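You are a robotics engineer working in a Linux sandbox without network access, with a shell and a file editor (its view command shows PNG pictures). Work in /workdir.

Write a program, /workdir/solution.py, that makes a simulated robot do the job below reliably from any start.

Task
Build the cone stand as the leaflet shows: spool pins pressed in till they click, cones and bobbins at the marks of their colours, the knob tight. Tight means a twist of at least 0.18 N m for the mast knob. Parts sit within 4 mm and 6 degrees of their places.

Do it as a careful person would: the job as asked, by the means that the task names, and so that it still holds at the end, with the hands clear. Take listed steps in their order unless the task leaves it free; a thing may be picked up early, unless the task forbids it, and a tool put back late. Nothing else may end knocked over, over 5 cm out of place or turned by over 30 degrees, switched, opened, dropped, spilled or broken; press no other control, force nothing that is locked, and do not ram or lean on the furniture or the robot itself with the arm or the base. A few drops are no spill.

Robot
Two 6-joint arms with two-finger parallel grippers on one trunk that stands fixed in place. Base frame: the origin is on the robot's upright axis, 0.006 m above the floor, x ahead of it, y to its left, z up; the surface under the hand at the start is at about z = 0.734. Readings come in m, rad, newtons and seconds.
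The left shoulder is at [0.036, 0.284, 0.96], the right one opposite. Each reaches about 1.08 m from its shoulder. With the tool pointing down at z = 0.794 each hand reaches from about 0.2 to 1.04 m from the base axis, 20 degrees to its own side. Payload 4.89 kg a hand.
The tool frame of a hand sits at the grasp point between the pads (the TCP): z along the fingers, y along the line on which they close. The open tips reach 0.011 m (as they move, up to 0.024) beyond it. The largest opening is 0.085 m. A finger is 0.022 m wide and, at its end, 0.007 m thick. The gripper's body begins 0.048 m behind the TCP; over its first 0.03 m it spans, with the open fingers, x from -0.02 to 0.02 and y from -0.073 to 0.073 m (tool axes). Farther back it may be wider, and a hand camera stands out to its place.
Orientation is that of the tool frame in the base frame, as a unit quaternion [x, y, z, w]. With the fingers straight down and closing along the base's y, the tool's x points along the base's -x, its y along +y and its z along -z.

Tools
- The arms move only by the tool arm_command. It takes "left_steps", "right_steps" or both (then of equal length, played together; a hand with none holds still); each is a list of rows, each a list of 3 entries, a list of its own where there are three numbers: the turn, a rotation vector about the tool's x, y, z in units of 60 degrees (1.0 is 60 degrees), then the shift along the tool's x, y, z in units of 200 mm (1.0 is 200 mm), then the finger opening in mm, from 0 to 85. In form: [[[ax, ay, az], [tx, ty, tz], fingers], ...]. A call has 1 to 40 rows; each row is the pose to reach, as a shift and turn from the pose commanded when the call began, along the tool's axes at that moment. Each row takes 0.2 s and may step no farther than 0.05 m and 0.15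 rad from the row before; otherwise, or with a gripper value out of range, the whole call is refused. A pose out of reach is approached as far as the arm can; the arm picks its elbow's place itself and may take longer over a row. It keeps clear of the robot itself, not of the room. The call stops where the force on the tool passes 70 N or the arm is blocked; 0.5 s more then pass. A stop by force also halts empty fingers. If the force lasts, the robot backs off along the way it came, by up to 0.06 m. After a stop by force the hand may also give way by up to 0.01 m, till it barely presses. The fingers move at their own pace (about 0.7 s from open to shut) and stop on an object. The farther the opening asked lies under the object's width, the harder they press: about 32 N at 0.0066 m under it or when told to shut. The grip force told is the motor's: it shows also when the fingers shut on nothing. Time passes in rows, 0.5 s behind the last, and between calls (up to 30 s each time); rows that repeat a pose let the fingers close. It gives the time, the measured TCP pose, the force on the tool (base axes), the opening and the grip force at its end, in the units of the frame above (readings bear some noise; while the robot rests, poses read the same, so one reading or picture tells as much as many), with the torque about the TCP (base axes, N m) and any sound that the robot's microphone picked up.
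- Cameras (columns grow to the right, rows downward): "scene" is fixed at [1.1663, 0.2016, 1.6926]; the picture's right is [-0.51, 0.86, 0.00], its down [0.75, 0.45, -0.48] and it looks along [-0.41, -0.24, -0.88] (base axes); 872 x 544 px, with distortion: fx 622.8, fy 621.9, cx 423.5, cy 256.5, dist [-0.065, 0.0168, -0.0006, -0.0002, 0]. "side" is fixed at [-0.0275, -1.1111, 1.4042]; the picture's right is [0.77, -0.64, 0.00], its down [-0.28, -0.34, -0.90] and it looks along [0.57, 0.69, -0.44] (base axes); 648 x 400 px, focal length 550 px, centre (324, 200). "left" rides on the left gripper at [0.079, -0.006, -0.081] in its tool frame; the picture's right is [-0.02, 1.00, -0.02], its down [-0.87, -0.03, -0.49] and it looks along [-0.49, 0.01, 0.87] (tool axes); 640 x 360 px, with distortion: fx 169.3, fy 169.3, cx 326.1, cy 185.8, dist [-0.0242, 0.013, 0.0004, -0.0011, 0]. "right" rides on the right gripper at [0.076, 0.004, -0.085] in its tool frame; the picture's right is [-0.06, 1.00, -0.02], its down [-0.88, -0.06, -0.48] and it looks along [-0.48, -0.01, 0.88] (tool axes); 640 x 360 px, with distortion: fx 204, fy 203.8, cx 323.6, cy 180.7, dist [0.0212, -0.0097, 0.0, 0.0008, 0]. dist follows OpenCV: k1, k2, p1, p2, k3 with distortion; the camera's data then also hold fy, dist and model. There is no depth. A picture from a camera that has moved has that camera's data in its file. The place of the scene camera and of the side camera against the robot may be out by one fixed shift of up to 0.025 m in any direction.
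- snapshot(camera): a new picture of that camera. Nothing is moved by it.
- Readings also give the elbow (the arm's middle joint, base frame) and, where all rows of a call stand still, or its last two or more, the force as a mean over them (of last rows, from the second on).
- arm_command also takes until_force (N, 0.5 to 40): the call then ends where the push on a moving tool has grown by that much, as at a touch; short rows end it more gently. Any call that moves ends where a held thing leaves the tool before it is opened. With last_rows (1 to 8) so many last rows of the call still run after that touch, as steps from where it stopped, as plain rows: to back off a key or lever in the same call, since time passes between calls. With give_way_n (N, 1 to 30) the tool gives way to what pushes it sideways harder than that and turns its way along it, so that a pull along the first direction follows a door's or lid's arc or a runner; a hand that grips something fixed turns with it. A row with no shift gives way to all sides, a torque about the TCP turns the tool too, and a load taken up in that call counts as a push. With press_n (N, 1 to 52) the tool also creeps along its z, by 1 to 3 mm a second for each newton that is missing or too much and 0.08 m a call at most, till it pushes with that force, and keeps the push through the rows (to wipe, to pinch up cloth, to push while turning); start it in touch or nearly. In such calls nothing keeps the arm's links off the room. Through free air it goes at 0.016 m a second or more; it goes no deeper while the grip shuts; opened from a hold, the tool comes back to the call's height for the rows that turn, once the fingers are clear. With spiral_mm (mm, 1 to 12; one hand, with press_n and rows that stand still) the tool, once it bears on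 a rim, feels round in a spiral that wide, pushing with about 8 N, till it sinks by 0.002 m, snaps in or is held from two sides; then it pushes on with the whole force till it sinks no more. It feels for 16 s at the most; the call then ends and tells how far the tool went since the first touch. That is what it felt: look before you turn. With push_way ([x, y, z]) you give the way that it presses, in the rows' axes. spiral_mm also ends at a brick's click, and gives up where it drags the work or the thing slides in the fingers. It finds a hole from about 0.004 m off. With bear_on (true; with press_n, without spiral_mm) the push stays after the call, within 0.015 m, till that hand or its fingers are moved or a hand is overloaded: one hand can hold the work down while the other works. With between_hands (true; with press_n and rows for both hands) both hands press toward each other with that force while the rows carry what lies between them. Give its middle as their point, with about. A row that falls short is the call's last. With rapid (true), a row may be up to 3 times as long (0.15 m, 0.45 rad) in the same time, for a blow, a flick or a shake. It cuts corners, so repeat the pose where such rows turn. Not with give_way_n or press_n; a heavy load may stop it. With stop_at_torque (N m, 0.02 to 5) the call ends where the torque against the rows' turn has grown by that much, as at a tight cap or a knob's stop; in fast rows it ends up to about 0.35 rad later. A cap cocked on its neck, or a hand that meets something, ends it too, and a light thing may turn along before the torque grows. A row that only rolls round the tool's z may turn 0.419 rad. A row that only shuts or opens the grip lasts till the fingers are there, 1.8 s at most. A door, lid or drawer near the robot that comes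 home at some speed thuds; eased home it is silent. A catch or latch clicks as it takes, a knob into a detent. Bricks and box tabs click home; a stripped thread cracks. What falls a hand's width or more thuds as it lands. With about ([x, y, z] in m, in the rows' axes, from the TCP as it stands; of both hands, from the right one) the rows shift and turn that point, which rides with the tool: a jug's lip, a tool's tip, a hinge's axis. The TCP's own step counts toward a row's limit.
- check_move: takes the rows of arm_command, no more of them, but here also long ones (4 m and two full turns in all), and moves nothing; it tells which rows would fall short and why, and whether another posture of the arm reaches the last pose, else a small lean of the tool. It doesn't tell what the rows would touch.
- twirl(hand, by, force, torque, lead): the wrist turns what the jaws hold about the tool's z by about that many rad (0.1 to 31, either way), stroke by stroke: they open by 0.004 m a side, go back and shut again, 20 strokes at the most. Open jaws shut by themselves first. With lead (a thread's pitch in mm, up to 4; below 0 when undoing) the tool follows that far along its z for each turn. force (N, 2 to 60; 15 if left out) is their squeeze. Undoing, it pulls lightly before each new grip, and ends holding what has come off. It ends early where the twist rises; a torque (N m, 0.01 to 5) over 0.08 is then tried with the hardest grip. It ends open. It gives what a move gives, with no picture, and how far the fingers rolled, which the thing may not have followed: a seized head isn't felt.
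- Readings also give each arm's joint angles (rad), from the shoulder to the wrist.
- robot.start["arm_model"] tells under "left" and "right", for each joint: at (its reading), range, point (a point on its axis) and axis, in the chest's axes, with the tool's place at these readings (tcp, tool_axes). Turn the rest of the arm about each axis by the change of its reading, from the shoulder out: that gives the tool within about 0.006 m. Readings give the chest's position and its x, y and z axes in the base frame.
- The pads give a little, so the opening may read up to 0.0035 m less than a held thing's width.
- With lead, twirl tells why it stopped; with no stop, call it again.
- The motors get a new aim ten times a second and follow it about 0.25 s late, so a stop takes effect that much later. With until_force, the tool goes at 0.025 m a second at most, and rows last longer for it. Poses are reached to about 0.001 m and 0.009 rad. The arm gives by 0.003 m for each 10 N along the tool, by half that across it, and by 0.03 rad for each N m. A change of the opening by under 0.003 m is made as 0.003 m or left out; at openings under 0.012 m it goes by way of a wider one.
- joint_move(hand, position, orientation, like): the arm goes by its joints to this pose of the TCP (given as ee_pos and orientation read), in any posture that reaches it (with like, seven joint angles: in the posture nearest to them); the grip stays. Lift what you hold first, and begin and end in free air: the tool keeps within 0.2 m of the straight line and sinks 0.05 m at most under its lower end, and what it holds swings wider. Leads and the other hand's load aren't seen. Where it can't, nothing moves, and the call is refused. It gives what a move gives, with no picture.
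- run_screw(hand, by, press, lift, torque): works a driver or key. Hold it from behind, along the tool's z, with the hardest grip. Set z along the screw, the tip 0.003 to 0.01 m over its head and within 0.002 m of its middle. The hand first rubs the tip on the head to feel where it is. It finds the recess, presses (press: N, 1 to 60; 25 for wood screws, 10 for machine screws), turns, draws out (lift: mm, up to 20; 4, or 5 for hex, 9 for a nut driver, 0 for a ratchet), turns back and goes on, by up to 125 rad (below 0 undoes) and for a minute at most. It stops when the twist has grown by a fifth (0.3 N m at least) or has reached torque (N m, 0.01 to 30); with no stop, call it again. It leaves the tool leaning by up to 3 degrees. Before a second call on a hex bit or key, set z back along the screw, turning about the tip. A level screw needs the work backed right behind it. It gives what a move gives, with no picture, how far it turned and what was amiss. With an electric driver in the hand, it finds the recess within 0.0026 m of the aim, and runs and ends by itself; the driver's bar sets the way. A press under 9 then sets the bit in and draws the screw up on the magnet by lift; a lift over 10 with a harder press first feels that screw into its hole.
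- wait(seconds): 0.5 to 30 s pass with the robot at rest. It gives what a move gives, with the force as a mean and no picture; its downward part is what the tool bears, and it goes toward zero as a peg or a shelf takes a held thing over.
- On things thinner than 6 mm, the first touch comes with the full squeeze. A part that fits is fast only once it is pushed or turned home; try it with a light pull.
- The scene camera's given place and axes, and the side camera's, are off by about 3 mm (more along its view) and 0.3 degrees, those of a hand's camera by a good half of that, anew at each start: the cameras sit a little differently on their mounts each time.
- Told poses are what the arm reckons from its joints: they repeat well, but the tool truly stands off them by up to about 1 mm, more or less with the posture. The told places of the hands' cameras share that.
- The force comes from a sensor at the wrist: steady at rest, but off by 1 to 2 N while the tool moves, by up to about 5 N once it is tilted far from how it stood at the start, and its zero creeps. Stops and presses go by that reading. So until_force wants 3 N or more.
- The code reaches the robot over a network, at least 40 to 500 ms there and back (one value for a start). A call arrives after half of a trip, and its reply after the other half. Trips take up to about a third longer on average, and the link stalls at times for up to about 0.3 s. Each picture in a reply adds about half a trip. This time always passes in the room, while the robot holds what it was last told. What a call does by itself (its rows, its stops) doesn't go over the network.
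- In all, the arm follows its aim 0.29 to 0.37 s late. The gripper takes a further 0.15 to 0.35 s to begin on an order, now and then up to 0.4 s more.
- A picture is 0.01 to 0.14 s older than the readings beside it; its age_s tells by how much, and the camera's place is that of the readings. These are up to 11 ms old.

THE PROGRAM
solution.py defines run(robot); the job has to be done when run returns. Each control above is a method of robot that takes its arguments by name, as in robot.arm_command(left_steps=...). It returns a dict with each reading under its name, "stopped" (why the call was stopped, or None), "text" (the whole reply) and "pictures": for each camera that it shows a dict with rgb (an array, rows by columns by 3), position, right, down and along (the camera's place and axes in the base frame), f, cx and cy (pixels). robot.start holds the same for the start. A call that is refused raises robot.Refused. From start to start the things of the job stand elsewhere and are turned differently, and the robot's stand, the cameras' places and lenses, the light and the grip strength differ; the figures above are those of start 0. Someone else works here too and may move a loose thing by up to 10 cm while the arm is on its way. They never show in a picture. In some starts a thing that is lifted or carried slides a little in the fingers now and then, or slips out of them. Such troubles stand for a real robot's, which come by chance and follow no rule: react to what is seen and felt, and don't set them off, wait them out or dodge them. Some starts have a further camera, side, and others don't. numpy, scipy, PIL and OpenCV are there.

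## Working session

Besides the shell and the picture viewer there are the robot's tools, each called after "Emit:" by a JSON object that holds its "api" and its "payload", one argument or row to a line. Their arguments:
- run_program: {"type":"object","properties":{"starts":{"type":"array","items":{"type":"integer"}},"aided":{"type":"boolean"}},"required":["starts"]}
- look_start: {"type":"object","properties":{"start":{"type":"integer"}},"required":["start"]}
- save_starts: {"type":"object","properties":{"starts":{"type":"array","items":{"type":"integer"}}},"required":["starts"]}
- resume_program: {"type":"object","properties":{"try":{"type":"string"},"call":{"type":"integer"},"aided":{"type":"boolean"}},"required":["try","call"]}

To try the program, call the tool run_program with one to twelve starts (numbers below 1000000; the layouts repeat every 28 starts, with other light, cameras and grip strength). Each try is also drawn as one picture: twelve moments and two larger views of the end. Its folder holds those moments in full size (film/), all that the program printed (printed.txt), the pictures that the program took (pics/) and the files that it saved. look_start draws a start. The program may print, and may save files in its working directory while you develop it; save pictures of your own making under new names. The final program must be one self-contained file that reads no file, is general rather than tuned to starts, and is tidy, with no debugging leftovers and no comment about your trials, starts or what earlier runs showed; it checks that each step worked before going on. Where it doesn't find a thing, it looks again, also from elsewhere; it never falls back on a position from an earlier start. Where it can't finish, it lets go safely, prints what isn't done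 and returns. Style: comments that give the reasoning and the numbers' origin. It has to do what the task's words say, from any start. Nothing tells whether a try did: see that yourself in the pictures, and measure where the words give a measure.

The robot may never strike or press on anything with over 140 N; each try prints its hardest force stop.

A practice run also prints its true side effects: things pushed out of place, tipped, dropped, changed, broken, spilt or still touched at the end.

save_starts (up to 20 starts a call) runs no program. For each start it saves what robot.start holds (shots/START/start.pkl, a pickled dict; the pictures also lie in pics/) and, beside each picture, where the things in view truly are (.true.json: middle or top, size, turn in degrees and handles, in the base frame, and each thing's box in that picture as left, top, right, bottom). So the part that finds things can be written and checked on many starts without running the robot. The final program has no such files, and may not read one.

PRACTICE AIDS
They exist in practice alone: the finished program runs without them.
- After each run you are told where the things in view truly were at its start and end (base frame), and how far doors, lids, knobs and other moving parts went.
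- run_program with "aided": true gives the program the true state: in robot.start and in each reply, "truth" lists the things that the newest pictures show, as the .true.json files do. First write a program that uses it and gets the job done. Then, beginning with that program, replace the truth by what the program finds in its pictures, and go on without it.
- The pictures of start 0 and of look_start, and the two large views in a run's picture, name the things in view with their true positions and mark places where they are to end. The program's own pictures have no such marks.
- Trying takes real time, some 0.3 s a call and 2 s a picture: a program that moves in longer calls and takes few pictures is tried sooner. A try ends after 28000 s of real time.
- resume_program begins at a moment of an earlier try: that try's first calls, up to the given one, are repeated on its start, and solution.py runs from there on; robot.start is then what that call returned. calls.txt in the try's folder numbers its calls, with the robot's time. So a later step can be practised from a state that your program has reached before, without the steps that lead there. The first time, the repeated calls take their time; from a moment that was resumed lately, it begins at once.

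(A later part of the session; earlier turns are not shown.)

```bash
cd /workdir; ls; ls dev dev/src; wc -l solution.py dev/src/*.py; ls -d tries/* 2>/dev/null | tail -30
```

```text
dev
pics
runs
shots
solution.py
start0
v
dev:
base.py
build.sh
calls.py
collect1.py
crops.py
drops.pkl
drops.py
dry.py
ed.py
endcheck.py
fallen.py
fallplan.py
feas.py
handm.py
kin.py
knob.py
leaf.py
lg
lib.py
m1.py
m2.py
meas.py
meas2.py
merits.py
mkscenes.py
mksurvey.py
mont.py
pics.py
plantest.py
scenes
sec
slips.py
sm
src
src_v1
src_v2
src_v3
src_v4
src_v5
vis.py
wrap.py
x_drop.py
x_thumb.py

dev/src:
a_head.py
b_shapes.py
c_vision.py
d_body.py
e_scene.py
f_plan.py
g_job.py
  2180 solution.py
    83 dev/src/a_head.py
   223 dev/src/b_shapes.py
   325 dev/src/c_vision.py
   274 dev/src/d_body.py
   369 dev/src/e_scene.py
   234 dev/src/f_plan.py
   672 dev/src/g_job.py
  4360 total
```

```bash
cd /workdir; cat dev/build.sh; cat dev/sec; cat dev/lg; cat dev/sm
```

```text
#!/bin/bash
# build.sh [final | extra files...]
cd /workdir
if [ "$1" = final ]; then cat dev/src/*.py > solution.py; else cat dev/src/*.py dev/wrap.py "$@" > solution.py; fi
python -c "import solution" && wc -l solution.py
#!/bin/bash
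# sec RUN FROM TO [width] [all]: log lines between two calls
awk -v a=$2 -v b=$3 '{n=substr($1,2)+0} n>=a && n<=b' /workdir/runs/$1/log.txt | grep -v -e "${5:-cmd}" | sed 's/  */ /g; s/ cpu [0-9]*//; s/refresh.*MISSED/MISSED/' | grep -v refresh | cut -c1-${4:-150}
#!/bin/bash
# lg run  -> compact log
cat /workdir/runs/$1/log.txt | sed "s/ as at a touch//; s/until_force/uf/; s/stop_at_torque/sat/; s/l changed by as much as was asked; the comman/TOUCH/"
#!/bin/bash
# sm RUNNO -> summary of each try of a run
for d in /workdir/runs/$1_*; do b=$(basename $d); echo "== $b"; /workdir/dev/lg $b | grep -e SETBACK -e Traceback -e Error -e END -e TIGHT -e TWISTS -e THUMB -e thud -e crack -e 'THREAD.*calls [3-9]' -e 'THREAD.*calls [0-9][0-9]' -e '-> None' | cut -c1-150; done
```

```bash
cd /workdir; cat dev/src/a_head.py dev/src/b_shapes.py
```

```text
"""Builds the cone stand in the leaflet's order.

Bobbins, spool pins, cone holders, cones, mast, guide bar, knob.

Every thing has a small model of convex solids and edges. The models are matched
to the hand cameras' pictures to find the things, to see how a part sits in the
fingers and to check its seat, and they make the height map in which grips and
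paths are planned. Lengths are in mm, angles in rad and forces in N; frames are
4 x 4 matrices.
"""
import copy
import itertools
from collections import namedtuple
from functools import cached_property, lru_cache

import cv2
import numpy as np
from numpy.linalg import inv, norm
from scipy import fft, ndimage
from scipy.optimize import linear_sum_assignment
from scipy.spatial import ConvexHull
from scipy.spatial.transform import Rotation

UP = np.array([0.0, 0.0, 1.0])
DEG = np.pi / 180


class Setback(Exception):
    """A step did not work out; after a new look it may be tried again."""


class Jam(Setback):
    """The held part does not go into its seat."""


class Bump(Setback):
    """The arm has met something on a way that was taken to be clear."""


# ---------------------------------------------------------------- frames

def frame(at=(0, 0, 0), turn=(0, 0, 0)):
    """The frame at a point, turned by a rotation vector."""
    result = np.eye(4)
    result[:3, :3] = cv2.Rodrigues(np.array(turn, float))[0]
    result[:3, 3] = at
    return result


def zoom(scale):
    return np.diag([scale, scale, scale, 1.0])


def apply(pose, points):
    return np.asarray(points, float) @ pose[:3, :3].T + pose[:3, 3]


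def unit(vectors):
    return vectors / (norm(vectors, axis=-1, keepdims=True) + 1e-12)


def wrap(angle, period=2 * np.pi):
    return (angle + period / 2) % period - period / 2


def heading(pose):
    return np.arctan2(pose[1, 0], pose[0, 0])


def tilt(pose):
    return np.arccos(np.clip(pose[2, 2], -1, 1))


def circle(radius, z, at=(0, 0), count=24):
    angle = np.arange(count) * 2 * np.pi / count
    return np.c_[at[0] + radius * np.cos(angle), at[1] + radius * np.sin(angle), np.full(count, z)]


def oblong(half_x, half_y, z, at=(0, 0)):
    return np.array([(at[0] + i * half_x, at[1] + j * half_y, z)
                     for i, j in ((1, 1), (-1, 1), (-1, -1), (1, -1))], float)


# ---------------------------------------------------------------- models

class Solid:
    """A convex body, as corners and as bounding planes (normal, offset)."""

    def __init__(self, corners, planes=None):
        self.corners = np.asarray(corners, float)
        self.planes = np.unique(ConvexHull(self.corners).equations.round(5), axis=0) if planes is None else planes
        self.middle = (self.corners.min(0) + self.corners.max(0)) / 2
        self.radius = norm(self.corners - self.middle, axis=1).max()

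    def moved(self, pose):
        return Solid(apply(pose, self.corners), self.planes @ inv(pose))


def buried(points, solids, depth):
    """Which points lie that deep inside one of the solids."""
    return np.any([(points @ solid.planes[:, :3].T + solid.planes[:, 3] < -depth).all(1) for solid in solids], 0)


def hidden(points, eye, solids, grow):
    """Which points have one of the solids, grown by a margin, between them and the eye."""
    result = np.zeros(len(points), bool)
    rays = eye - points
    along = unit(rays)
    for solid in solids:
        offset = eye - solid.middle
        near = np.flatnonzero(offset @ offset - (along @ offset) ** 2 < (solid.radius + 2 * abs(grow)) ** 2)
        if len(near):
            normals = solid.planes[:, :3].T
            rate = rays[near] @ normals + 1e-9
            crossing = (grow - points[near] @ normals - solid.planes[:, 3]) / rate
            enters = np.where(rate < 0, crossing, 0).max(1)
            leaves = np.where(rate > 0, crossing, 1).min(1)
            result[near] |= enters < leaves
    return result


class Shape:
    """A thing's solids, its edges (rows of point and tangent) and its spots (point, tone, paint)."""

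    def __init__(self, scale=1.0, spacing=3.0):
        self.scale, self.spacing = scale, spacing
        self.solids, self.drums = [], []
        self.lines = np.zeros((0, 6))
        self.spots = np.zeros((0, 5))

    def stroke(self, start, end):
        count = max(2, int(norm(end - start) / self.spacing))
        share = np.linspace(0, 1, count + 2)[1:-1, None]
        return np.c_[(start + share * (end - start)) * self.scale, np.tile(unit(end - start), (count, 1))]

    def line(self, start, end):
        self.lines = np.vstack([self.lines, self.stroke(np.array(start, float), np.array(end, float))])
        return self

    def loop(self, corners):
        for start, end in zip(corners, np.roll(corners, 1, axis=0)):
            self.line(start, end)
        return self

    def ring(self, radius, z, at=(0, 0)):
        count = max(10, int(2 * np.pi * radius / self.spacing))
        tangents = np.cross(UP, circle(1, 0, count=count))
        self.lines = np.vstack([self.lines, np.c_[circle(radius, z, at, count) * self.scale, tangents]])
        return self

    def body(self, *corners):
        self.solids.append(Solid(np.vstack(corners) * self.scale))
        return self

    def drum(self, low, high, at=(0, 0)):
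        """A round body between two (radius, z); its outline depends on the viewer."""
        self.drums.append((low, high, np.array(at, float)))
        return self.body(circle(*low, at), circle(*high, at))

    def block(self, half_x, half_y, bottom, top, at=(0, 0)):
        low, high = oblong(half_x, half_y, bottom, at), oblong(half_x, half_y, top, at)
        for start, end in zip(low, high):
            self.line(start, end)
        return self.loop(low).loop(high).body(low, high)

    def mark(self, *points, tone=0.0, paint=0.0):
        """Spots that are light (tone over 0) or dark, or that bear the thing's colour (paint over 0) or don't."""
        points = np.vstack(points) * self.scale
        self.spots = np.vstack([self.spots, np.c_[points, np.tile((tone, paint), (len(points), 1)) / len(points)]])
        return self

    def edges(self, eye):
        """The edges that the shape itself does not hide from an eye given in its own frame."""
        found = [self.lines]
        for (r0, z0), (r1, z1), at in self.drums:
            away = eye / self.scale - (*at, z0)
            facing = (r0 + (r1 - r0) / (z1 - z0) * away[2]) / (norm(away[:2]) + 1e-9)
            if abs(facing) < 1:
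                for angle in np.arctan2(away[1], away[0]) + np.arccos(facing) * np.array([-1, 1]):
                    out = np.array([np.cos(angle), np.sin(angle)])
                    found.append(self.stroke(np.r_[at + r0 * out, z0], np.r_[at + r1 * out, z1]))
        found = np.vstack(found)
        return found[~hidden(found[:, :3], eye, self.solids, -0.15)]

    @cached_property
    def corners(self):
        return np.vstack([solid.corners for solid in self.solids])

    @cached_property
    def surface(self):
        return skin(self.solids, 4)

    @cached_property
    def height(self):
        return self.corners[:, 2].max()

    @cached_property
    def radius(self):
        return norm(self.corners[:, :2], axis=1).max()


# The kit's nominal measures, taken from close-up pictures. All of its parts share one
# scale, which is measured on the foot. Each origin is the middle of the underside.
PLATE_TOP, BOSS_TOP, SOCKET_TOP = 14, 30, 44
BOSSES = [(78 * k, -2.5) for k in (-1.5, -0.5, 0.5, 1.5)]
DOTS = [(x, -47.5) for x, _ in BOSSES]
PEGS = [(-78, -54.5), (78, -54.5)]
SOCKET = (0, 53.5)
MAST_SHOULDER = 165
RACK_PINS = [(47 + 40 * k - 82, 0, 5) for k in range(4)]
RACK_MAST = (-82, 0, 5)


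def foot_shape(scale):
    foot = Shape(scale, 4)
    rounded = [circle(18, z, at[:2], 16) for at in oblong(137, 54.5, 0) for z in (0, PLATE_TOP - 1)]
    foot.body(*rounded).body(oblong(140, 70, 0), oblong(140, 70, PLATE_TOP))
    for side in (-1, 1):
        foot.line((-135, 72.5 * side, 13), (135, 72.5 * side, 13)).line((155 * side, -53, 13), (155 * side, 53, 13))
    for boss, dot in zip(BOSSES, DOTS):
        foot.drum((16, PLATE_TOP), (16, BOSS_TOP), boss).ring(16, PLATE_TOP, boss).ring(16, BOSS_TOP, boss)
        foot.ring(4.3, BOSS_TOP, boss).ring(7, 14.3, dot)
    for peg in PEGS:
        foot.drum((2.5, PLATE_TOP), (2.5, 35), peg).ring(10.8, 14.3, peg).ring(14, 14.3, peg)
    return foot.block(14.3, 10.3, PLATE_TOP, SOCKET_TOP, SOCKET).loop(oblong(9.3, 5.3, SOCKET_TOP, SOCKET))


def bar_shape(scale):
    # Long straight edges are found all over the room, so the hub and the white eyelets get most of the points.
    bar = Shape(scale, 10).block(135, 7, 0, 12)
    bar.spacing = 2
    bar.block(12.25, 9.75, 0, 12).loop(oblong(6.25, 3.9, 12))
    for x, _ in BOSSES:
        bar.ring(5, 13, (x, 0)).ring(2.4, 13, (x, 0))
        bar.mark(circle(3.5, 13, (x, 0), 6), tone=1).mark((x - 12, 0, 12), (x + 12, 0, 12), tone=-1)
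    return bar.line((135, -7, 12), (135, 7, 12)).line((-135, -7, 12), (-135, 7, 12))


def wheel_shape(scale, radius, height):
    wheel = Shape(scale, 2).drum((radius - 0.2, 0), (radius - 0.2, height))
    wheel.ring(radius, 0.5).ring(radius, height).ring(3, height)
    wheel.mark(circle(radius - 4.5, 0), paint=1).mark(circle(radius - 4.5, height), paint=1)
    return wheel.mark(circle(radius + 12, height), paint=-0.5)


def pin_shape(scale):
    pin = Shape(scale, 2).drum((3.9, 2), (3.9, 73)).drum((2, 0), (3.9, 2)).drum((3.9, 73), (2, 75))
    return pin.ring(3.4, 1).ring(3.4, 74)


def holder_shape(scale):
    holder = Shape(scale).drum((26, 0), (26, 4)).drum((17.5, 4), (14.8, 32)).drum((14.8, 32), (12, 35))
    for z in (0, 35):
        holder.ring(4.4, z).mark(circle(9, z), tone=1).mark(circle(1.5, z, count=6), tone=-1)
    return holder.ring(26, 4).ring(17.5, 4).ring(12.5, 35).ring(25.3, 0)


def cone_shape(scale):
    cone = Shape(scale).drum((22, 0), (21, 10)).drum((28.2, 10), (20.7, 88)).drum((14, 88), (13, 100))
    cone.ring(28.2, 10).ring(20.7, 88).ring(13, 100).ring(9.3, 100)
    return cone.mark(circle(22.6, 70), circle(18, 88), paint=1)


def mast_shape(scale):
    mast = Shape(scale, 4).block(9, 5, 0, MAST_SHOULDER)
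    mast.spacing = 1.5
    return mast.block(6, 3.75, MAST_SHOULDER, 175.5).drum((2.6, 175.5), (2.6, 190)).ring(2.3, 190)


def rack_shape(scale):
    rack = Shape(scale, 5).block(82.5, 25, 0, 24.5, (22.5, 0)).block(22.5, 25, 0, 4, (-82.5, 0))
    rack.block(14.6, 10.8, 4, 29, RACK_MAST)
    rack.mark(oblong(17, 19, 4, RACK_MAST), paint=0.5)
    return rack.mark(*[oblong(x, 16, 24.5, (22.5, 0)) for x in (15, 45, 75)], paint=1)


def cradle_shape(scale, upturned):
    plate, ridge = ((10, 14), (0, 10)) if upturned else ((0, 4), (4, 14))
    cradle = Shape(scale, 5).block(90, 25, *plate).block(5, 25, *ridge, (-70, 0)).block(5, 25, *ridge, (70, 0))
    return cradle.mark(*[oblong(x, 16, plate[1]) for x in (15, 45, 84)], paint=1)


def leaflet_shape():
    """An A3 sheet (420 x 297) that leans back by 30 degrees on a strut; its lower part is in view."""
    leaflet = Shape(1, 8).body([(x, y, z) for x, z in ((0, 0), (0, 2), (148, 259), (220, 0)) for y in (-210, 210)])
    return leaflet.line((0, -210, 2), (0, 210, 2)).line((0, -210, 2), (74, -210, 130.5)).line((0, 210, 2), (74, 210, 130.5))


def carton_shape():
    """The carton is only to be avoided: room for it on any face, round the middle of its colour."""
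    carton = Shape().body(circle(90, 0, count=12), circle(90, 140, count=12))
    return carton.mark(*[circle(radius, z, count=8) for radius in (10, 25) for z in (25, 50)], paint=1)


@lru_cache(maxsize=None)
def shapes_of(kind, scale):
    """The shapes in which a kind of thing may show on the table."""
    if kind == "cradle":
        return [cradle_shape(scale, False), cradle_shape(scale, True)]
    makers = {"foot": foot_shape, "bar": bar_shape, "pin": pin_shape, "holder": holder_shape, "cone": cone_shape,
              "mast": mast_shape, "rack": rack_shape,
              "bobbin": lambda s: wheel_shape(s, 10.5, 12), "knob": lambda s: wheel_shape(s, 13.3, 14.5),
              "leaflet": lambda s: leaflet_shape(), "carton": lambda s: carton_shape()}
    return [makers[kind](scale)]
```

```bash
cd /workdir; cat dev/src/d_body.py
```

```text
# ---------------------------------------------------------------- the robot's body
# A hand's pose is the row (x, y, z, yaw, lean). The fingers always close along a level line.
# At yaw 0 and lean 0 they point down, with the camera on the robot's side; a lean tips them
# about the closing line towards the yaw's direction.

def tool_axes(poses):
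    yaw, lean = poses[..., 3], poses[..., 4, None]
    ahead = np.stack([np.cos(yaw), np.sin(yaw), 0 * yaw], -1)
    return np.stack([-np.cos(lean) * ahead - np.sin(lean) * UP, np.cross(UP, ahead),
                     np.sin(lean) * ahead - np.cos(lean) * UP], -1)


def tool_frame(pose):
    result = frame(pose[:3])
    result[:3, :3] = tool_axes(pose)
    return result


def tool_pose(frames, pivot=(0, 0, 0)):
    """The nearest poses to tool frames that leave the pivot, a point of the tool, where it is."""
    yaw = np.arctan2(-frames[..., 0, 1], frames[..., 1, 1])
    lean = np.arctan2(frames[..., 0, 2] * np.cos(yaw) + frames[..., 1, 2] * np.sin(yaw), -frames[..., 2, 2])
    poses = np.concatenate([frames[..., :3, 3], np.stack([yaw, lean], -1)], -1)
    poses[..., :3] += (frames[..., :3, :3] - tool_axes(poses)) @ np.array(pivot, float)
    return poses


def shifted(pose, by):
    return pose + np.r_[by, 0, 0]


def raised(pose, by):
    return shifted(pose, by * UP)


def carried(poses, points):
    """Points of the tool in the base frame, as (pose, point, 3)."""
    return points @ np.swapaxes(tool_axes(poses), 1, 2) + poses[:, None, :3]


def tip_length(opening):
    """How far the tips reach beyond the TCP: 11 mm when open, 24 mm when shut, on 57 mm links."""
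    return 24.3 - 57.15 + np.sqrt(57.15 ** 2 - (opening / 2 - 5.2) ** 2)


def finger_solids(opening, tip=None):
    """The two pads, the two linkages and the palm, as outlined in the scene camera's pictures."""
    y, tip, shut = opening / 2, tip or tip_length(opening), 1 - opening / 85

    def prism(half_x, side, outline):
        return Solid([(x, side * across, z) for across, z in outline for x in (-half_x, half_x)])

    pad = [(y, tip), (y + 7.5, tip), (y + 14, tip - 20), (y + 14, tip - 38), (y, tip - 38)]
    links = [(y + 1, tip - 38), (y + 14, tip - 38), (y + 32, tip - 46), (68 - 7 * shut, 27 * shut - 92),
             (30, -90), (6, -78), (y + 1, tip - 46)]
    palm = [oblong(20, 18, -63), oblong(20, 42, -80), circle(38, -95, count=12), circle(38, -142, count=12)]
    return [prism(11, 1, pad), prism(11, -1, pad), prism(19.5, 1, links), prism(19.5, -1, links), Solid(np.vstack(palm))]


def pad_edges(opening):
    """What the hand's camera shows of the pads: 22 x 37.5 mm, 1.2 mm of dark rubber on a light plate."""
    pads, tip = Shape(spacing=1), tip_length(opening)
    for side in (-1, 1):
        face, seam, back = side * (opening / 2 + np.array([0, 1.25, 6.45]))
        pads.line((-11, face, tip - 30), (-11, face, tip - 6)).line((-6, face, tip), (6, face, tip))
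        pads.line((11, seam, tip - 36), (11, seam, tip - 6)).line((11, back, tip - 36), (11, back, tip - 14))
        pads.line((11, seam, tip - 37.5), (11, back, tip - 37.5))
    return pads


def skin(solids, spacing):
    """Points all over the solids' surfaces, about that far apart."""
    result = []
    for solid in solids:
        points = []
        for triangle in solid.corners[ConvexHull(solid.corners).simplices]:
            count = int(2 * norm(np.ptp(triangle, axis=0)) / spacing) + 1
            i, j = np.triu_indices(count + 1)
            points.append(np.c_[i, j - i, count - j] @ triangle / count)
        points = np.vstack(points)
        result += [points[np.unique(np.round(points / spacing), axis=0, return_index=True)[1]], solid.corners]
    return np.vstack(result)


class Limb:
    """An arm's measures, from the start's arm model: what it reaches and what room it takes."""

    # The links' housings lie within this distance of the lines between the joints.
    GIRTH = 52

    def __init__(self, start, side):
        model = start["arm_model"][side]
        joints, axes = 1000 * np.array(model["point"]), np.array(model["axis"])
        self.side = side
        self.shoulder = 1000 * np.array(start["chest position"]) + joints[0]
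        self.upper = norm(np.cross(joints[3] - joints[1], axes[1]))
        self.fore = norm(joints[4] - joints[3])
        self.offset = (joints[5] - joints[0]) @ axes[1]
        self.wrist = abs((joints[6] - joints[5]) @ axes[5])
        self.tool = abs((1000 * np.array(model["tcp"]) - joints[5]) @ axes[6])
        self.roll_limit = model["range"][6][1]
        self.mount = inv(told_tool(start, side)) @ told_camera(start["pictures"][side])
        housing = apply(self.mount, np.vstack([oblong(15, 15, 0), oblong(15, 15, -26)]))
        bracket = np.vstack([housing[4:], oblong(5, 15, -115, (35, 0)), oblong(5, 15, -142, (35, 0))])
        plug = np.vstack([oblong(14, 20, z, (-44, 0)) for z in (-130, -85)])
        self.fittings = skin([Solid(housing), Solid(bracket), Solid(plug)], 9)

    @lru_cache(maxsize=None)
    def hand_points(self, opening, shut_to):
        """Points on the pads, as long as they get while shutting, and points on the rest of the hand."""
        solids = finger_solids(opening, tip_length(shut_to))
        return skin(solids[:2], 5), np.vstack([skin(solids[2:], 9), self.fittings])

    def posture(self, poses):
        """For each pose: the reach to spare in mm, the last joint's angle, and the joints from the hand up."""
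        axes = tool_axes(poses)
        hand = poses[:, :3] - self.tool * axes[..., 2]
        out = hand - self.shoulder
        swing = np.arctan2(out[:, 1], out[:, 0]) - np.arcsin(np.clip(self.offset / norm(out[:, :2], axis=1), -1, 1))
        across = np.c_[-np.sin(swing), np.cos(swing), 0 * swing]
        ahead = unit(np.cross(axes[..., 2], across))
        wrist = hand - self.wrist * ahead
        span = wrist - self.offset * across - self.shoulder
        length = norm(span, axis=1, keepdims=True)
        along = (length ** 2 + self.upper ** 2 - self.fore ** 2) / (2 * length)
        rise = np.sqrt(np.maximum(self.upper ** 2 - along ** 2, 0))
        elbow = self.shoulder + (along * span + rise * np.cross(span, across)) / length
        roll = np.arctan2((ahead * axes[..., 1]).sum(1), -(ahead * axes[..., 0]).sum(1))
        joints = [hand + 90 * axes[..., 2], hand, wrist, self.shoulder + span, elbow]
        return self.upper + self.fore - length[:, 0], roll, joints

    def reaches(self, poses, spare=10):
        """Also rules out fingers that point along the elbow's axis, where the wrist locks, or back at the forearm."""
        left, roll, (fingers, hand, wrist, cuff, _) = self.posture(poses)
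        sideways = (unit(fingers - hand) * unit(wrist - cuff)).sum(1)
        return (left > spare) & (abs(roll) < self.roll_limit - 0.06) & (abs(sideways) < 0.88) & (unit(wrist - hand)[:, 2] < 0.8)

    def bones(self, poses):
        """Points along the wrist's and the forearm's middle lines, which run on 20 mm past each joint."""
        joints = self.posture(poses)[2]
        return np.concatenate([np.linspace(start - 20 * unit(end - start), end + 20 * unit(end - start), count, axis=1)
                               for start, end, count in zip(joints, joints[1:], (5, 5, 6, 12))], 1)

    def unwound(self, poses):
        """The same poses with the yaw on the turn that the last joint can take."""
        out = poses[..., :3] - self.tool * tool_axes(poses)[..., 2] - self.shoulder
        swing = np.arctan2(out[..., 1], out[..., 0]) - self.offset / norm(out[..., :2], axis=-1)
        poses = poses.copy()
        poses[..., 3] = swing + wrap(poses[..., 3] - swing)
        return poses

    def drawn_in(self, poses):
        """The same poses, pulled towards the shoulder where they are out of reach."""
        poses = poses.copy()
        for _ in range(4):
            short = np.maximum(7 - self.posture(poses)[0], 0)
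            poses[:, :2] += short[:, None] * unit(self.shoulder[:2] - poses[:, :2])
        return poses


def told_tool(reply, side):
    return frame(1000 * np.array(reply[side + "_ee_pos"]), Rotation.from_quat(reply[side + "_orientation"]).as_rotvec())


def told_camera(picture):
    axes = np.array([picture["right"], picture["down"], picture["along"]]).T
    return frame(1000 * np.array(picture["position"]), Rotation.from_matrix(axes).as_rotvec())


def straight(start, end, stride=40.0):
    """Poses from start (left out) to end, within a row's limits of 50 mm and 0.15 rad."""
    count = int(max(norm(end[:3] - start[:3]) / stride, norm(end[3:] - start[3:]) / 0.13)) + 1
    return np.linspace(start, end, count + 1)[1:]


class Arm(Limb):
    """Moves one arm and takes its camera's pictures."""

    def __init__(self, robot, side):
        super().__init__(robot.start, side)
        self.robot, self.reading = robot, robot.start
        self.opening = 85
        self.held = self.grip = None
        self.clicked = False
        # Where the pads and the camera truly are against their told frames; see Scene.calibrate.
        self.pad_error, self.camera_error = np.eye(4), np.eye(4)
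        # At rest the hand is in front of its own shoulder, short of the table and of the other arm's way.
        self.rest = np.r_[self.shoulder + (360, 0, 80), 0, 0]

    @property
    def frame(self):
        return told_tool(self.reading, self.side) @ self.pad_error

    @property
    def pose(self):
        return self.unwound(tool_pose(self.frame))

    @property
    def width(self):
        return 1000 * self.reading[self.side + "_gripper_width"]

    def torque_about(self, point):
        """The torque on the hand about the upright through a point, in N m."""
        lever = (self.frame[:3, 3] - point) / 1000
        return self.reading[self.side + "_torque"][2] + np.cross(lever, self.reading[self.side + "_force"])[2]

    def steps_to(self, poses):
        """Poses as seen from the measured one, so that errors don't add up from call to call."""
        return [inv(self.frame) @ tool_frame(pose) for pose in poses]

    def command(self, steps, **options):
        """Plays frames given in the tool's present one. True if the call ended early."""
        steps = [self.pad_error @ step @ inv(self.pad_error) for step in steps]
        rows = [[(Rotation.from_matrix(step[:3, :3]).as_rotvec() / (60 * DEG)).tolist(),
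                 (step[:3, 3] / 200).tolist(), float(self.opening)] for step in steps]
        try:
            self.reading = self.robot.arm_command(**{self.side + "_steps": rows}, **options)
        except self.robot.Refused as refusal:
            raise Setback(f"a move was refused: {refusal}") from refusal
        stopped = self.reading["stopped"] or ""
        self.clicked |= "snap" in str(self.reading.get("heard"))
        if self.held and ("left the tool" in stopped or self.width < 3):
            part, self.held = self.held, None
            part.attach(None)
            part.lost = True
            raise Setback(f"the {part} slipped out of the fingers")
        if stopped and not options:
            raise Bump(f"the {self.side} arm was stopped: {stopped}")
        return bool(stopped)

    def move(self, poses, **options):
        """Goes through any number of poses. True if it ended early."""
        # 22 rows keep a call's whole turn under half a revolution.
        for first in range(0, len(poses), 22):
            if self.command(self.steps_to(poses[first:first + 22]), **options):
                return True
        # Near full reach a quick call may end up to 10 mm short.
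        short = norm(self.pose[:3] - poses[-1][:3]) > 2.5
        return short and self.command(self.steps_to([*straight(self.pose, poses[-1], 10), poses[-1]]), **options)

    def go(self, pose):
        self.move([*straight(self.pose, pose, 25), pose])

    def lift(self, by):
        self.go(self.drawn_in(raised(self.pose, by)[None])[0])

    def feel(self, stops, goal, force, pace):
        """Pauses at each of the stops, then nears a goal by pace mm a row. True if it met that much force.

        Plain calls land some 0.4 mm off at random; calls that watch the force don't, so they also serve for fine aim.
        """
        poses = [self.pose]
        for stop in stops:
            poses += [*straight(poses[-1], stop, 20), stop]
        return self.command(self.steps_to([*poses[1:], *straight(poses[-1], goal, pace)]), until_force=force)

    def press(self, height, force):
        """Pushes straight down to a height, with up to that force. The arm gives by some 0.7 mm a newton."""
        self.feel([], raised(self.pose, height - self.pose[2] - 0.7 * force), force, 1.5)

    def fingers(self, opening):
        if opening != self.opening:
            self.opening = opening
            self.command([np.eye(4)] * 2)

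    def look(self, wide=False):
        """A picture; for a wide one empty fingers open out of the way."""
        if wide and not self.held:
            self.fingers(85)
        picture = self.robot.snapshot(camera=self.side)["pictures"][self.side]
        hand = [solid.moved(self.frame) for solid in finger_solids(self.width)]
        return View(picture, told_camera(picture) @ self.camera_error, self.side, hand, self.frame)
```

```bash
cd /workdir; sed -n 1,340p dev/src/g_job.py
```

```text
# ---------------------------------------------------------------- choosing what to do

Move = namedtuple("Move", "cost arm part grip pose seat")


class Planner:
    """Decides which hand takes which part, by which grip, and where to."""

    # What setting a part down on the way costs, in the units of the grips' costs.
    STOPOVER = 2

    def __init__(self, scene, arms):
        self.scene, self.arms = scene, arms
        # The ground that the kit is laid out on is surely on the table.
        places = np.array([part.middle[:2] for part in scene.loose()])
        self.ground = np.array([places.min(0), places.max(0)])

    def pickups(self, part, grips):
        relief = Relief(self.scene, [part])
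        return [stations(relief, arm, part, grips, part.frame) for arm in self.arms]

    def deliveries(self, part, grips, seat):
        """As pickups, for a part that is already in its seat, so that the fingers have room to let go."""
        scene, ghost = copy.copy(self.scene), Thing(part.kind, None, part.shape)
        ghost.frame, ghost.lost = seat.frame(), False
        scene.things = [ghost if thing is part else thing for thing in scene.things]
        relief = Relief(scene, [ghost, seat.base])
        return [stations(relief, arm, part, grips, seat.frame(), seat.depth) for arm in self.arms]

    def best_move(self, part, grips, pickups, deliveries, seat):
        moves = []
        for arm, (fetch, poses), (bring, _) in zip(self.arms, pickups, deliveries):
            costs = fetch + bring + [grip.cost for grip in grips]
            moves.append(Move(costs.min(), arm, part, grips[costs.argmin()], poses[costs.argmin()], seat))
        return min(moves, key=lambda move: move.cost)

    def gaps(self, ignored):
        """A function that tells for points how far they are from all other things, seen from above."""
        relief = Relief(self.scene, ignored)
        gaps = Relief.CELL * ndimage.distance_transform_edt(relief.maps[1] <= self.scene.table + 0.5)
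        return lambda points: gaps[tuple(np.moveaxis(relief.cells(points), -1, 0))]

    def free_spots(self, part, near, standing=True, lying=False):
        """Clear places on the table for a part, turned in several ways."""
        gaps, spots = self.gaps([part]), []
        grid = np.array([(x, y, 0) for x, y in itertools.product(*map(np.arange, *self.ground, (25, 25)))])
        ways = [((0, 0), yaw) for yaw in range(0, PERIODS.get(part.kind, 1), 30) if standing]
        ways += [(FALLEN[part.kind][0], yaw) for yaw in range(90, 271, 45) if lying]
        for angles, yaw in ways:
            rest = frame(turn=yaw * DEG * UP) @ resting(part.shape, self.scene.table, *angles)
            outlines = grid[:, None] + apply(rest, part.shape.surface[::5])
            room = gaps(outlines).min(1)
            # A hand that leans far over wants much more room than an upright one.
            costs = norm(grid[:, :2] - near[:2], axis=1) - 3 * np.minimum(room, 120 if lying else 60)
            costs[(room < 8) | (outlines[..., 0].min(1) < self.ground[0, 0] - 40)] = np.inf
            for _ in range(2 if angles[0] or yaw else 4):
                if costs.min() < np.inf:
                    spots.append(Seat(part.kind, None, frame(grid[costs.argmin()]) @ rest))
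                    costs[norm(grid - grid[costs.argmin()], axis=1) < 90] = np.inf
        return spots

    def choose(self, seats):
        """The next move towards filling these seats.

        The seat that is hardest to get at comes first, while its neighbours are empty; but a
        fallen part goes before all others, as it may be in their way.
        """
        parts = [part for part in self.scene.loose() if any(seat.takes(part) for seat in seats)]
        fallen = [part for part in parts if not upright(part.frame)]
        for group in filter(None, (fallen, [part for part in parts if part not in fallen])):
            grips = grips_of(seats[0].kind, self.scene.scale, group is fallen)
            pickups = {part: self.pickups(part, grips) for part in group}
            deliveries = {seat: self.deliveries(next(filter(seat.takes, group)), grips, seat)
                          for seat in seats if any(map(seat.takes, group))}
            effort = [grip.cost for grip in grips]
            for seat in sorted(deliveries, key=lambda seat: -min((costs + effort).min() for costs, _ in deliveries[seat])):
                fitting = {part: pickups[part] for part in group if seat.takes(part)}
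                moves = [self.best_move(part, grips, fitting[part], deliveries[seat], seat) for part in fitting]
                if min(move.cost for move in moves) > 2 * self.STOPOVER:
                    moves += self.detours(fitting, grips, deliveries[seat], group is fallen)
                if min(move.cost for move in moves) < BLOCKED:
                    return min(moves, key=lambda move: move.cost)
        move = self.clearing_move([part.middle for part in parts] + [seat.frame()[:3, 3] for seat in seats])
        if not move:
            # They may not be where they seem to be, so they are looked for anew.
            for part in parts:
                self.scene.miss(part, np.r_[part.middle, 0, 0])
            raise Setback(f"no hand can get at the next {seats[0].kind} or its place")
        return move

    def detours(self, pickups, grips, deliveries, lying):
        """Moves that set a part down where it can be taken anew, also by the other hand, once or twice."""
        part = next(iter(pickups))
        # Both arms reach the front of the table between them. Pins and mast would not stand safely.
        spots = self.free_spots(part, np.array([self.ground[0, 0] + 80, 0]), part.kind not in POSTS, lying)
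        stops = [self.deliveries(part, grips, spot) for spot in spots]

        def leg(start, end):
            return self.best_move(part, grips, start, end, None).cost + self.STOPOVER

        direct = [leg(stop, deliveries) for stop in stops]
        onward = [min(own, *[leg(stop, other) + rest for other, rest in zip(stops, direct)]) for stop, own in zip(stops, direct)]
        return [move._replace(cost=move.cost + rest) for spot, stop, rest in zip(spots, stops, onward)
                for move in [self.best_move(each, grips, pickups[each], stop, spot) for each in pickups]]

    def clearing_move(self, places):
        """A move that takes the loose part nearest to one of these places out of the way, or None."""
        def distance(part):
            return min(norm((part.middle - place)[:2]) or np.inf for place in places)

        for part in sorted(self.scene.loose(), key=distance):
            if distance(part) < 130 and part.kind not in POSTS:
                grips = grips_of(part.kind, self.scene.scale, not upright(part.frame))
                pickups = self.pickups(part, grips)
                moves = [self.best_move(part, grips, pickups, self.deliveries(part, grips, spot), spot)
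                         for spot in self.free_spots(part, part.middle)
                         if min(norm(spot.local[:2, 3] - place[:2]) for place in places) > 130]
                if moves and min(move.cost for move in moves) < BLOCKED:
                    return min(moves, key=lambda move: move.cost)
        return None

    def foot_move(self):
        """A move that draws the foot nearer if no hand could hold the bar's hub over the mast, else None.

        It stays inside the 50 mm and 30 degrees by which a thing may be out of place.
        """
        foot, scale = self.scene.foot, self.scene.scale
        holds = np.array([frame(turn=spin * UP) @ grip.frame for grip in grips_of("bar", scale) if grip.cost < 2 for spin in (0, np.pi)])
        head = frame(scale * np.r_[SOCKET, PLATE_TOP + MAST_SHOULDER + ENTRIES["bar"][0]] + HOVER * UP)

        def spare(pose):
            return max(arm.posture(tool_pose(pose @ head @ holds))[0].max() for arm in self.arms)

        if spare(foot.frame) > 12:
            return None
        gaps = self.gaps([foot] + [seat.part for seat in self.scene.seats])
        # The foot is too heavy to be twisted by its socket. It turns as a dragged plate does: by
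        # the pull's lever times the way, over the square of its 100 mm radius of gyration.
        lever = foot.frame[:3, :3] @ head[:3, 3]
        goals = [(nudged(foot.frame, (*way, np.cross(lever, way)[2] / 100 ** 2)), size)
                 for size in (20, 30, 42) for way in circle(size, 0)]
        rated = [(min(spare(goal), 35) - size / 10, goal) for goal, size in goals if gaps(apply(goal, foot.shape.surface)).min() > 0]
        if not rated:
            return None
        seat, grips = Seat("foot", None, max(rated, key=lambda entry: entry[0])[1]), grips_of("foot", scale)
        pickups = self.pickups(foot, grips)
        move = self.best_move(foot, grips, pickups, pickups, seat)
        return move if move.cost < BLOCKED else None

    def holding_pose(self, arm, seat):
        """The best pose of the hand with its part in a seat, as the part sits in the fingers now, or None."""
        grip = arm.grip._replace(frame=inv(arm.held.local))
        costs, poses = stations(Relief(self.scene, [seat.base]), arm, arm.held, [grip], seat.frame(), seat.depth - 8)
        return poses[0] if costs[0] < BLOCKED else None


# ---------------------------------------------------------------- the job

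def search_pattern(step):
    """Offsets along and across the pads that leave no gap of a step, the likeliest first.

    The pads centre a part between them, so it is more often off along them.
    """
    i, j = np.mgrid[-6:7, -4:5].reshape(2, -1)
    offsets = step * np.c_[i + j % 2 / 2, 0.87 * j]
    return offsets[np.argsort(norm(offsets * (1, 1.5), axis=1), kind="stable")[1:45]]


class Twister:
    """Screws the knob down by strokes of one hand, and feels its twist at the wrist."""

    # The thread is M5, 0.8 mm a turn.
    LEAD = 0.8 / (2 * np.pi)
    STEP = 0.04
    # The task asks for 0.18 N m, and a reading is off by up to 0.03.
    TIGHT = 0.21

    def __init__(self, arm, grip, stroke, axis):
        self.arm, self.grip, self.axis = arm, grip, axis
        self.first, self.last = stroke[[0, -1], 3]
        self.stroke = np.array([raised(pose, self.LEAD * (pose[3] - self.last)) for pose in stroke])
        self.idle, self.proofs = None, 0
        # The pads slip over the knob's lobes from about 0.3 N m on.
        self.demand = 0.28

    def at(self, yaw):
        return np.array([np.interp(-yaw, -self.stroke[:, 3], column) for column in self.stroke.T])

    def swing(self, yaw, **options):
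        self.arm.move([self.at(pose[3]) for pose in straight(self.arm.pose, self.at(yaw))] + [self.at(yaw)], **options)

    def gauge(self):
        """Reads the torque along the stroke with open fingers: where the hand leans, its zero wanders by 0.3 N m."""
        yaws, torques = np.linspace(self.first, self.last, 11), []
        for yaw in yaws:
            self.swing(yaw)
            torques.append(self.arm.torque_about(self.axis))
        self.idle = np.polynomial.Polynomial.fit(yaws, torques, 3)

    def twist(self):
        return self.arm.torque_about(self.axis) - self.idle(self.arm.pose[3])

    def turn(self):
        """One stroke; gives the twist that ended it, or None.

        It runs freely till the torque rises, and goes on from there in small steps. Slipping pads meet
        a lobe every 0.8 rad, so 22 steps without a twist show that the knob still turns.
        """
        twists, patience = [0], 22 * self.proofs
        for _ in np.arange(self.last, self.first, self.STEP):
            if self.arm.pose[3] - self.STEP < self.last:
                break
            if not patience:
                self.swing(self.last, stop_at_torque=0.12)
                self.proofs, patience = 0, 7
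                continue
            self.swing(self.arm.pose[3] - self.STEP, stop_at_torque=1)
            twists.append(self.twist())
            if min(twists[-2:]) > self.demand:
                return np.mean(twists[-2:])
            patience -= 1
            if twists[-1] > 0.12:
                # The demand eases slowly, in case the grip is too weak for it.
                patience, self.demand = 22, max(self.demand - 0.001, self.TIGHT)
        return None

    def run_down(self):
        """True once two strokes in a row have ended on a twist that was gone when the fingers opened."""
        arm, turned = self.arm, 0.0
        self.gauge()
        # The knob has some 5 mm to go; 10 mm allow for strokes that slip.
        while self.proofs < 2 and turned < 10 / self.LEAD:
            self.swing(self.first)
            arm.fingers(0)
            if abs(arm.width - self.grip.width) > 4:
                break
            twist = self.turn()
            arm.fingers(self.grip.opening)
            self.proofs += twist is not None and twist - self.twist() > self.TIGHT
            turned += max(self.first - arm.pose[3], 1)
        arm.fingers(self.grip.opening)
        return self.proofs == 2


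class Builder:
    """Carries out the leaflet's steps and checks each of them."""

    def __init__(self, robot):
        self.arms = [Arm(robot, "left"), Arm(robot, "right")]
        self.scene = Scene()
        self.planner = self.move = None
        self.marks = {}
        # Each search of the whole table looks from other angles.
        self.search_yaws = itertools.cycle((0, 1, -1))
        self.jams = 0
        self.foot_drawn = False

    # ------------------------------------------------------------ getting about and looking

    def travel(self, arm, goal):
        """Takes a hand to a goal. Only one arm is ever out over the table."""
        for mover, aim in [(other, other.rest) for other in self.arms if other is not arm] + [(arm, goal)]:
            if mover is not arm and norm(mover.pose[:3] - aim[:3]) < 20:
                continue
            try:
                if self.scene.things:
                    mover.move(route(Relief(self.scene), mover, aim))
                else:
                    above = raised(mover.pose, max(aim[2] - mover.pose[2], 0))
                    mover.move([*straight(mover.pose, above), *straight(above, aim), aim])
            except Bump:
                self.scene.unsafe = max(self.scene.unsafe, mover.pose[2])
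                raise

    def overview(self, yaw):
        """Pictures of the whole table from 280 mm up, well above the mast."""
        views = []
        for arm, tracks in zip(self.arms, ((400, 110), (-540, -200))):
            for y, row in zip(tracks, ((570, 720, 860), (860, 720, 570))):
                for x in row:
                    views.append(self.look_from(arm, arm.drawn_in(np.array([[x + 60 * abs(yaw), y, 1020.0, yaw, 0]]))[0]))
        return views

    def look_from(self, arm, pose):
        self.travel(arm, arm.unwound(pose))
        return arm.look(wide=True)

    def look_round(self, arm, target, angles, distance):
        """Pictures of a place from several (yaw, lean) in degrees, reckoned from the arm's own direction."""
        relief, bearing = Relief(self.scene), np.arctan2(*(target - arm.shoulder)[1::-1])
        return [self.look_from(arm, vantage(relief, arm, target, bearing + yaw * DEG, lean * DEG, distance))
                for yaw, lean in angles]

    def survey(self):
        """Finds what is tall, so that the hands can get close to the foot, and then the rest."""
        scene, wide = self.scene, self.overview(next(self.search_yaws))
        scene.find_foot(wide)
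        scene.take_stock(TALL_THINGS, wide)
        self.find_lost()
        self.study_foot(wide)
        scene.take_stock(LOW_THINGS, wide)
        self.find_lost()
        scene.remember(wide)
        self.planner = Planner(scene, self.arms)
        return True

    def study_foot(self, wide):
        """Calibrates the cameras on close pictures of the foot from all sides, and reads the colours of its marks."""
        scene = self.scene
        angles = (130, -25), (70, 0), (0, 15), (-70, -20), (-130, 0)
        views = wide + [view for arm in self.arms for view in self.look_round(arm, scene.foot.middle, angles, 230)]
        scene.calibrate(self.arms, views)
        self.marks = {"bobbin": scene.colours_of_marks(views, PEGS, 12.4, ("pink", "purple")),
                      "cone": scene.colours_of_marks(views, DOTS, 3, ("red", "yellow", "green", "blue"))}

    def renew_overview(self):
        self.find_lost()
        self.scene.remember(self.overview(0))
        return True

    def find_lost(self):
        """Looks for lost things round their last places, then all over the table."""
        scene = self.scene

        def missing():
            return [thing for thing in scene.things if thing.lost and thing.kind in (*ENTRIES, "foot")]

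        for thing in scene.things:
            if thing.lost and thing.local is not None:
                place = np.r_[thing.middle[:2], scene.table] if thing.airborne else thing.middle
                arm = min(self.arms, key=lambda arm: norm(place - arm.shoulder) + norm(place - arm.pose[:3]))
                views = self.look_round(arm, place, ((0, -16), (70, 8), (-70, 8)), 290)
                # The nearest of the earlier pictures are taken again, so that what has changed stands out.
                nearest = sorted(scene.earlier_views, key=lambda view: norm(view.eye - place) + 1000 * ~view.sees(place[None])[0])
                earlier = [view for view in scene.earlier_views if view in nearest[:7] and thing.kind in ENTRIES]
                views += [self.look_from(self.arms[view.side == "right"], tool_pose(view.tool)) for view in earlier]
                scene.find_lost(views, earlier, everywhere=False)
        if missing():
            scene.find_lost(self.overview(next(self.search_yaws)), scene.earlier_views, everywhere=True)
        if missing():
```

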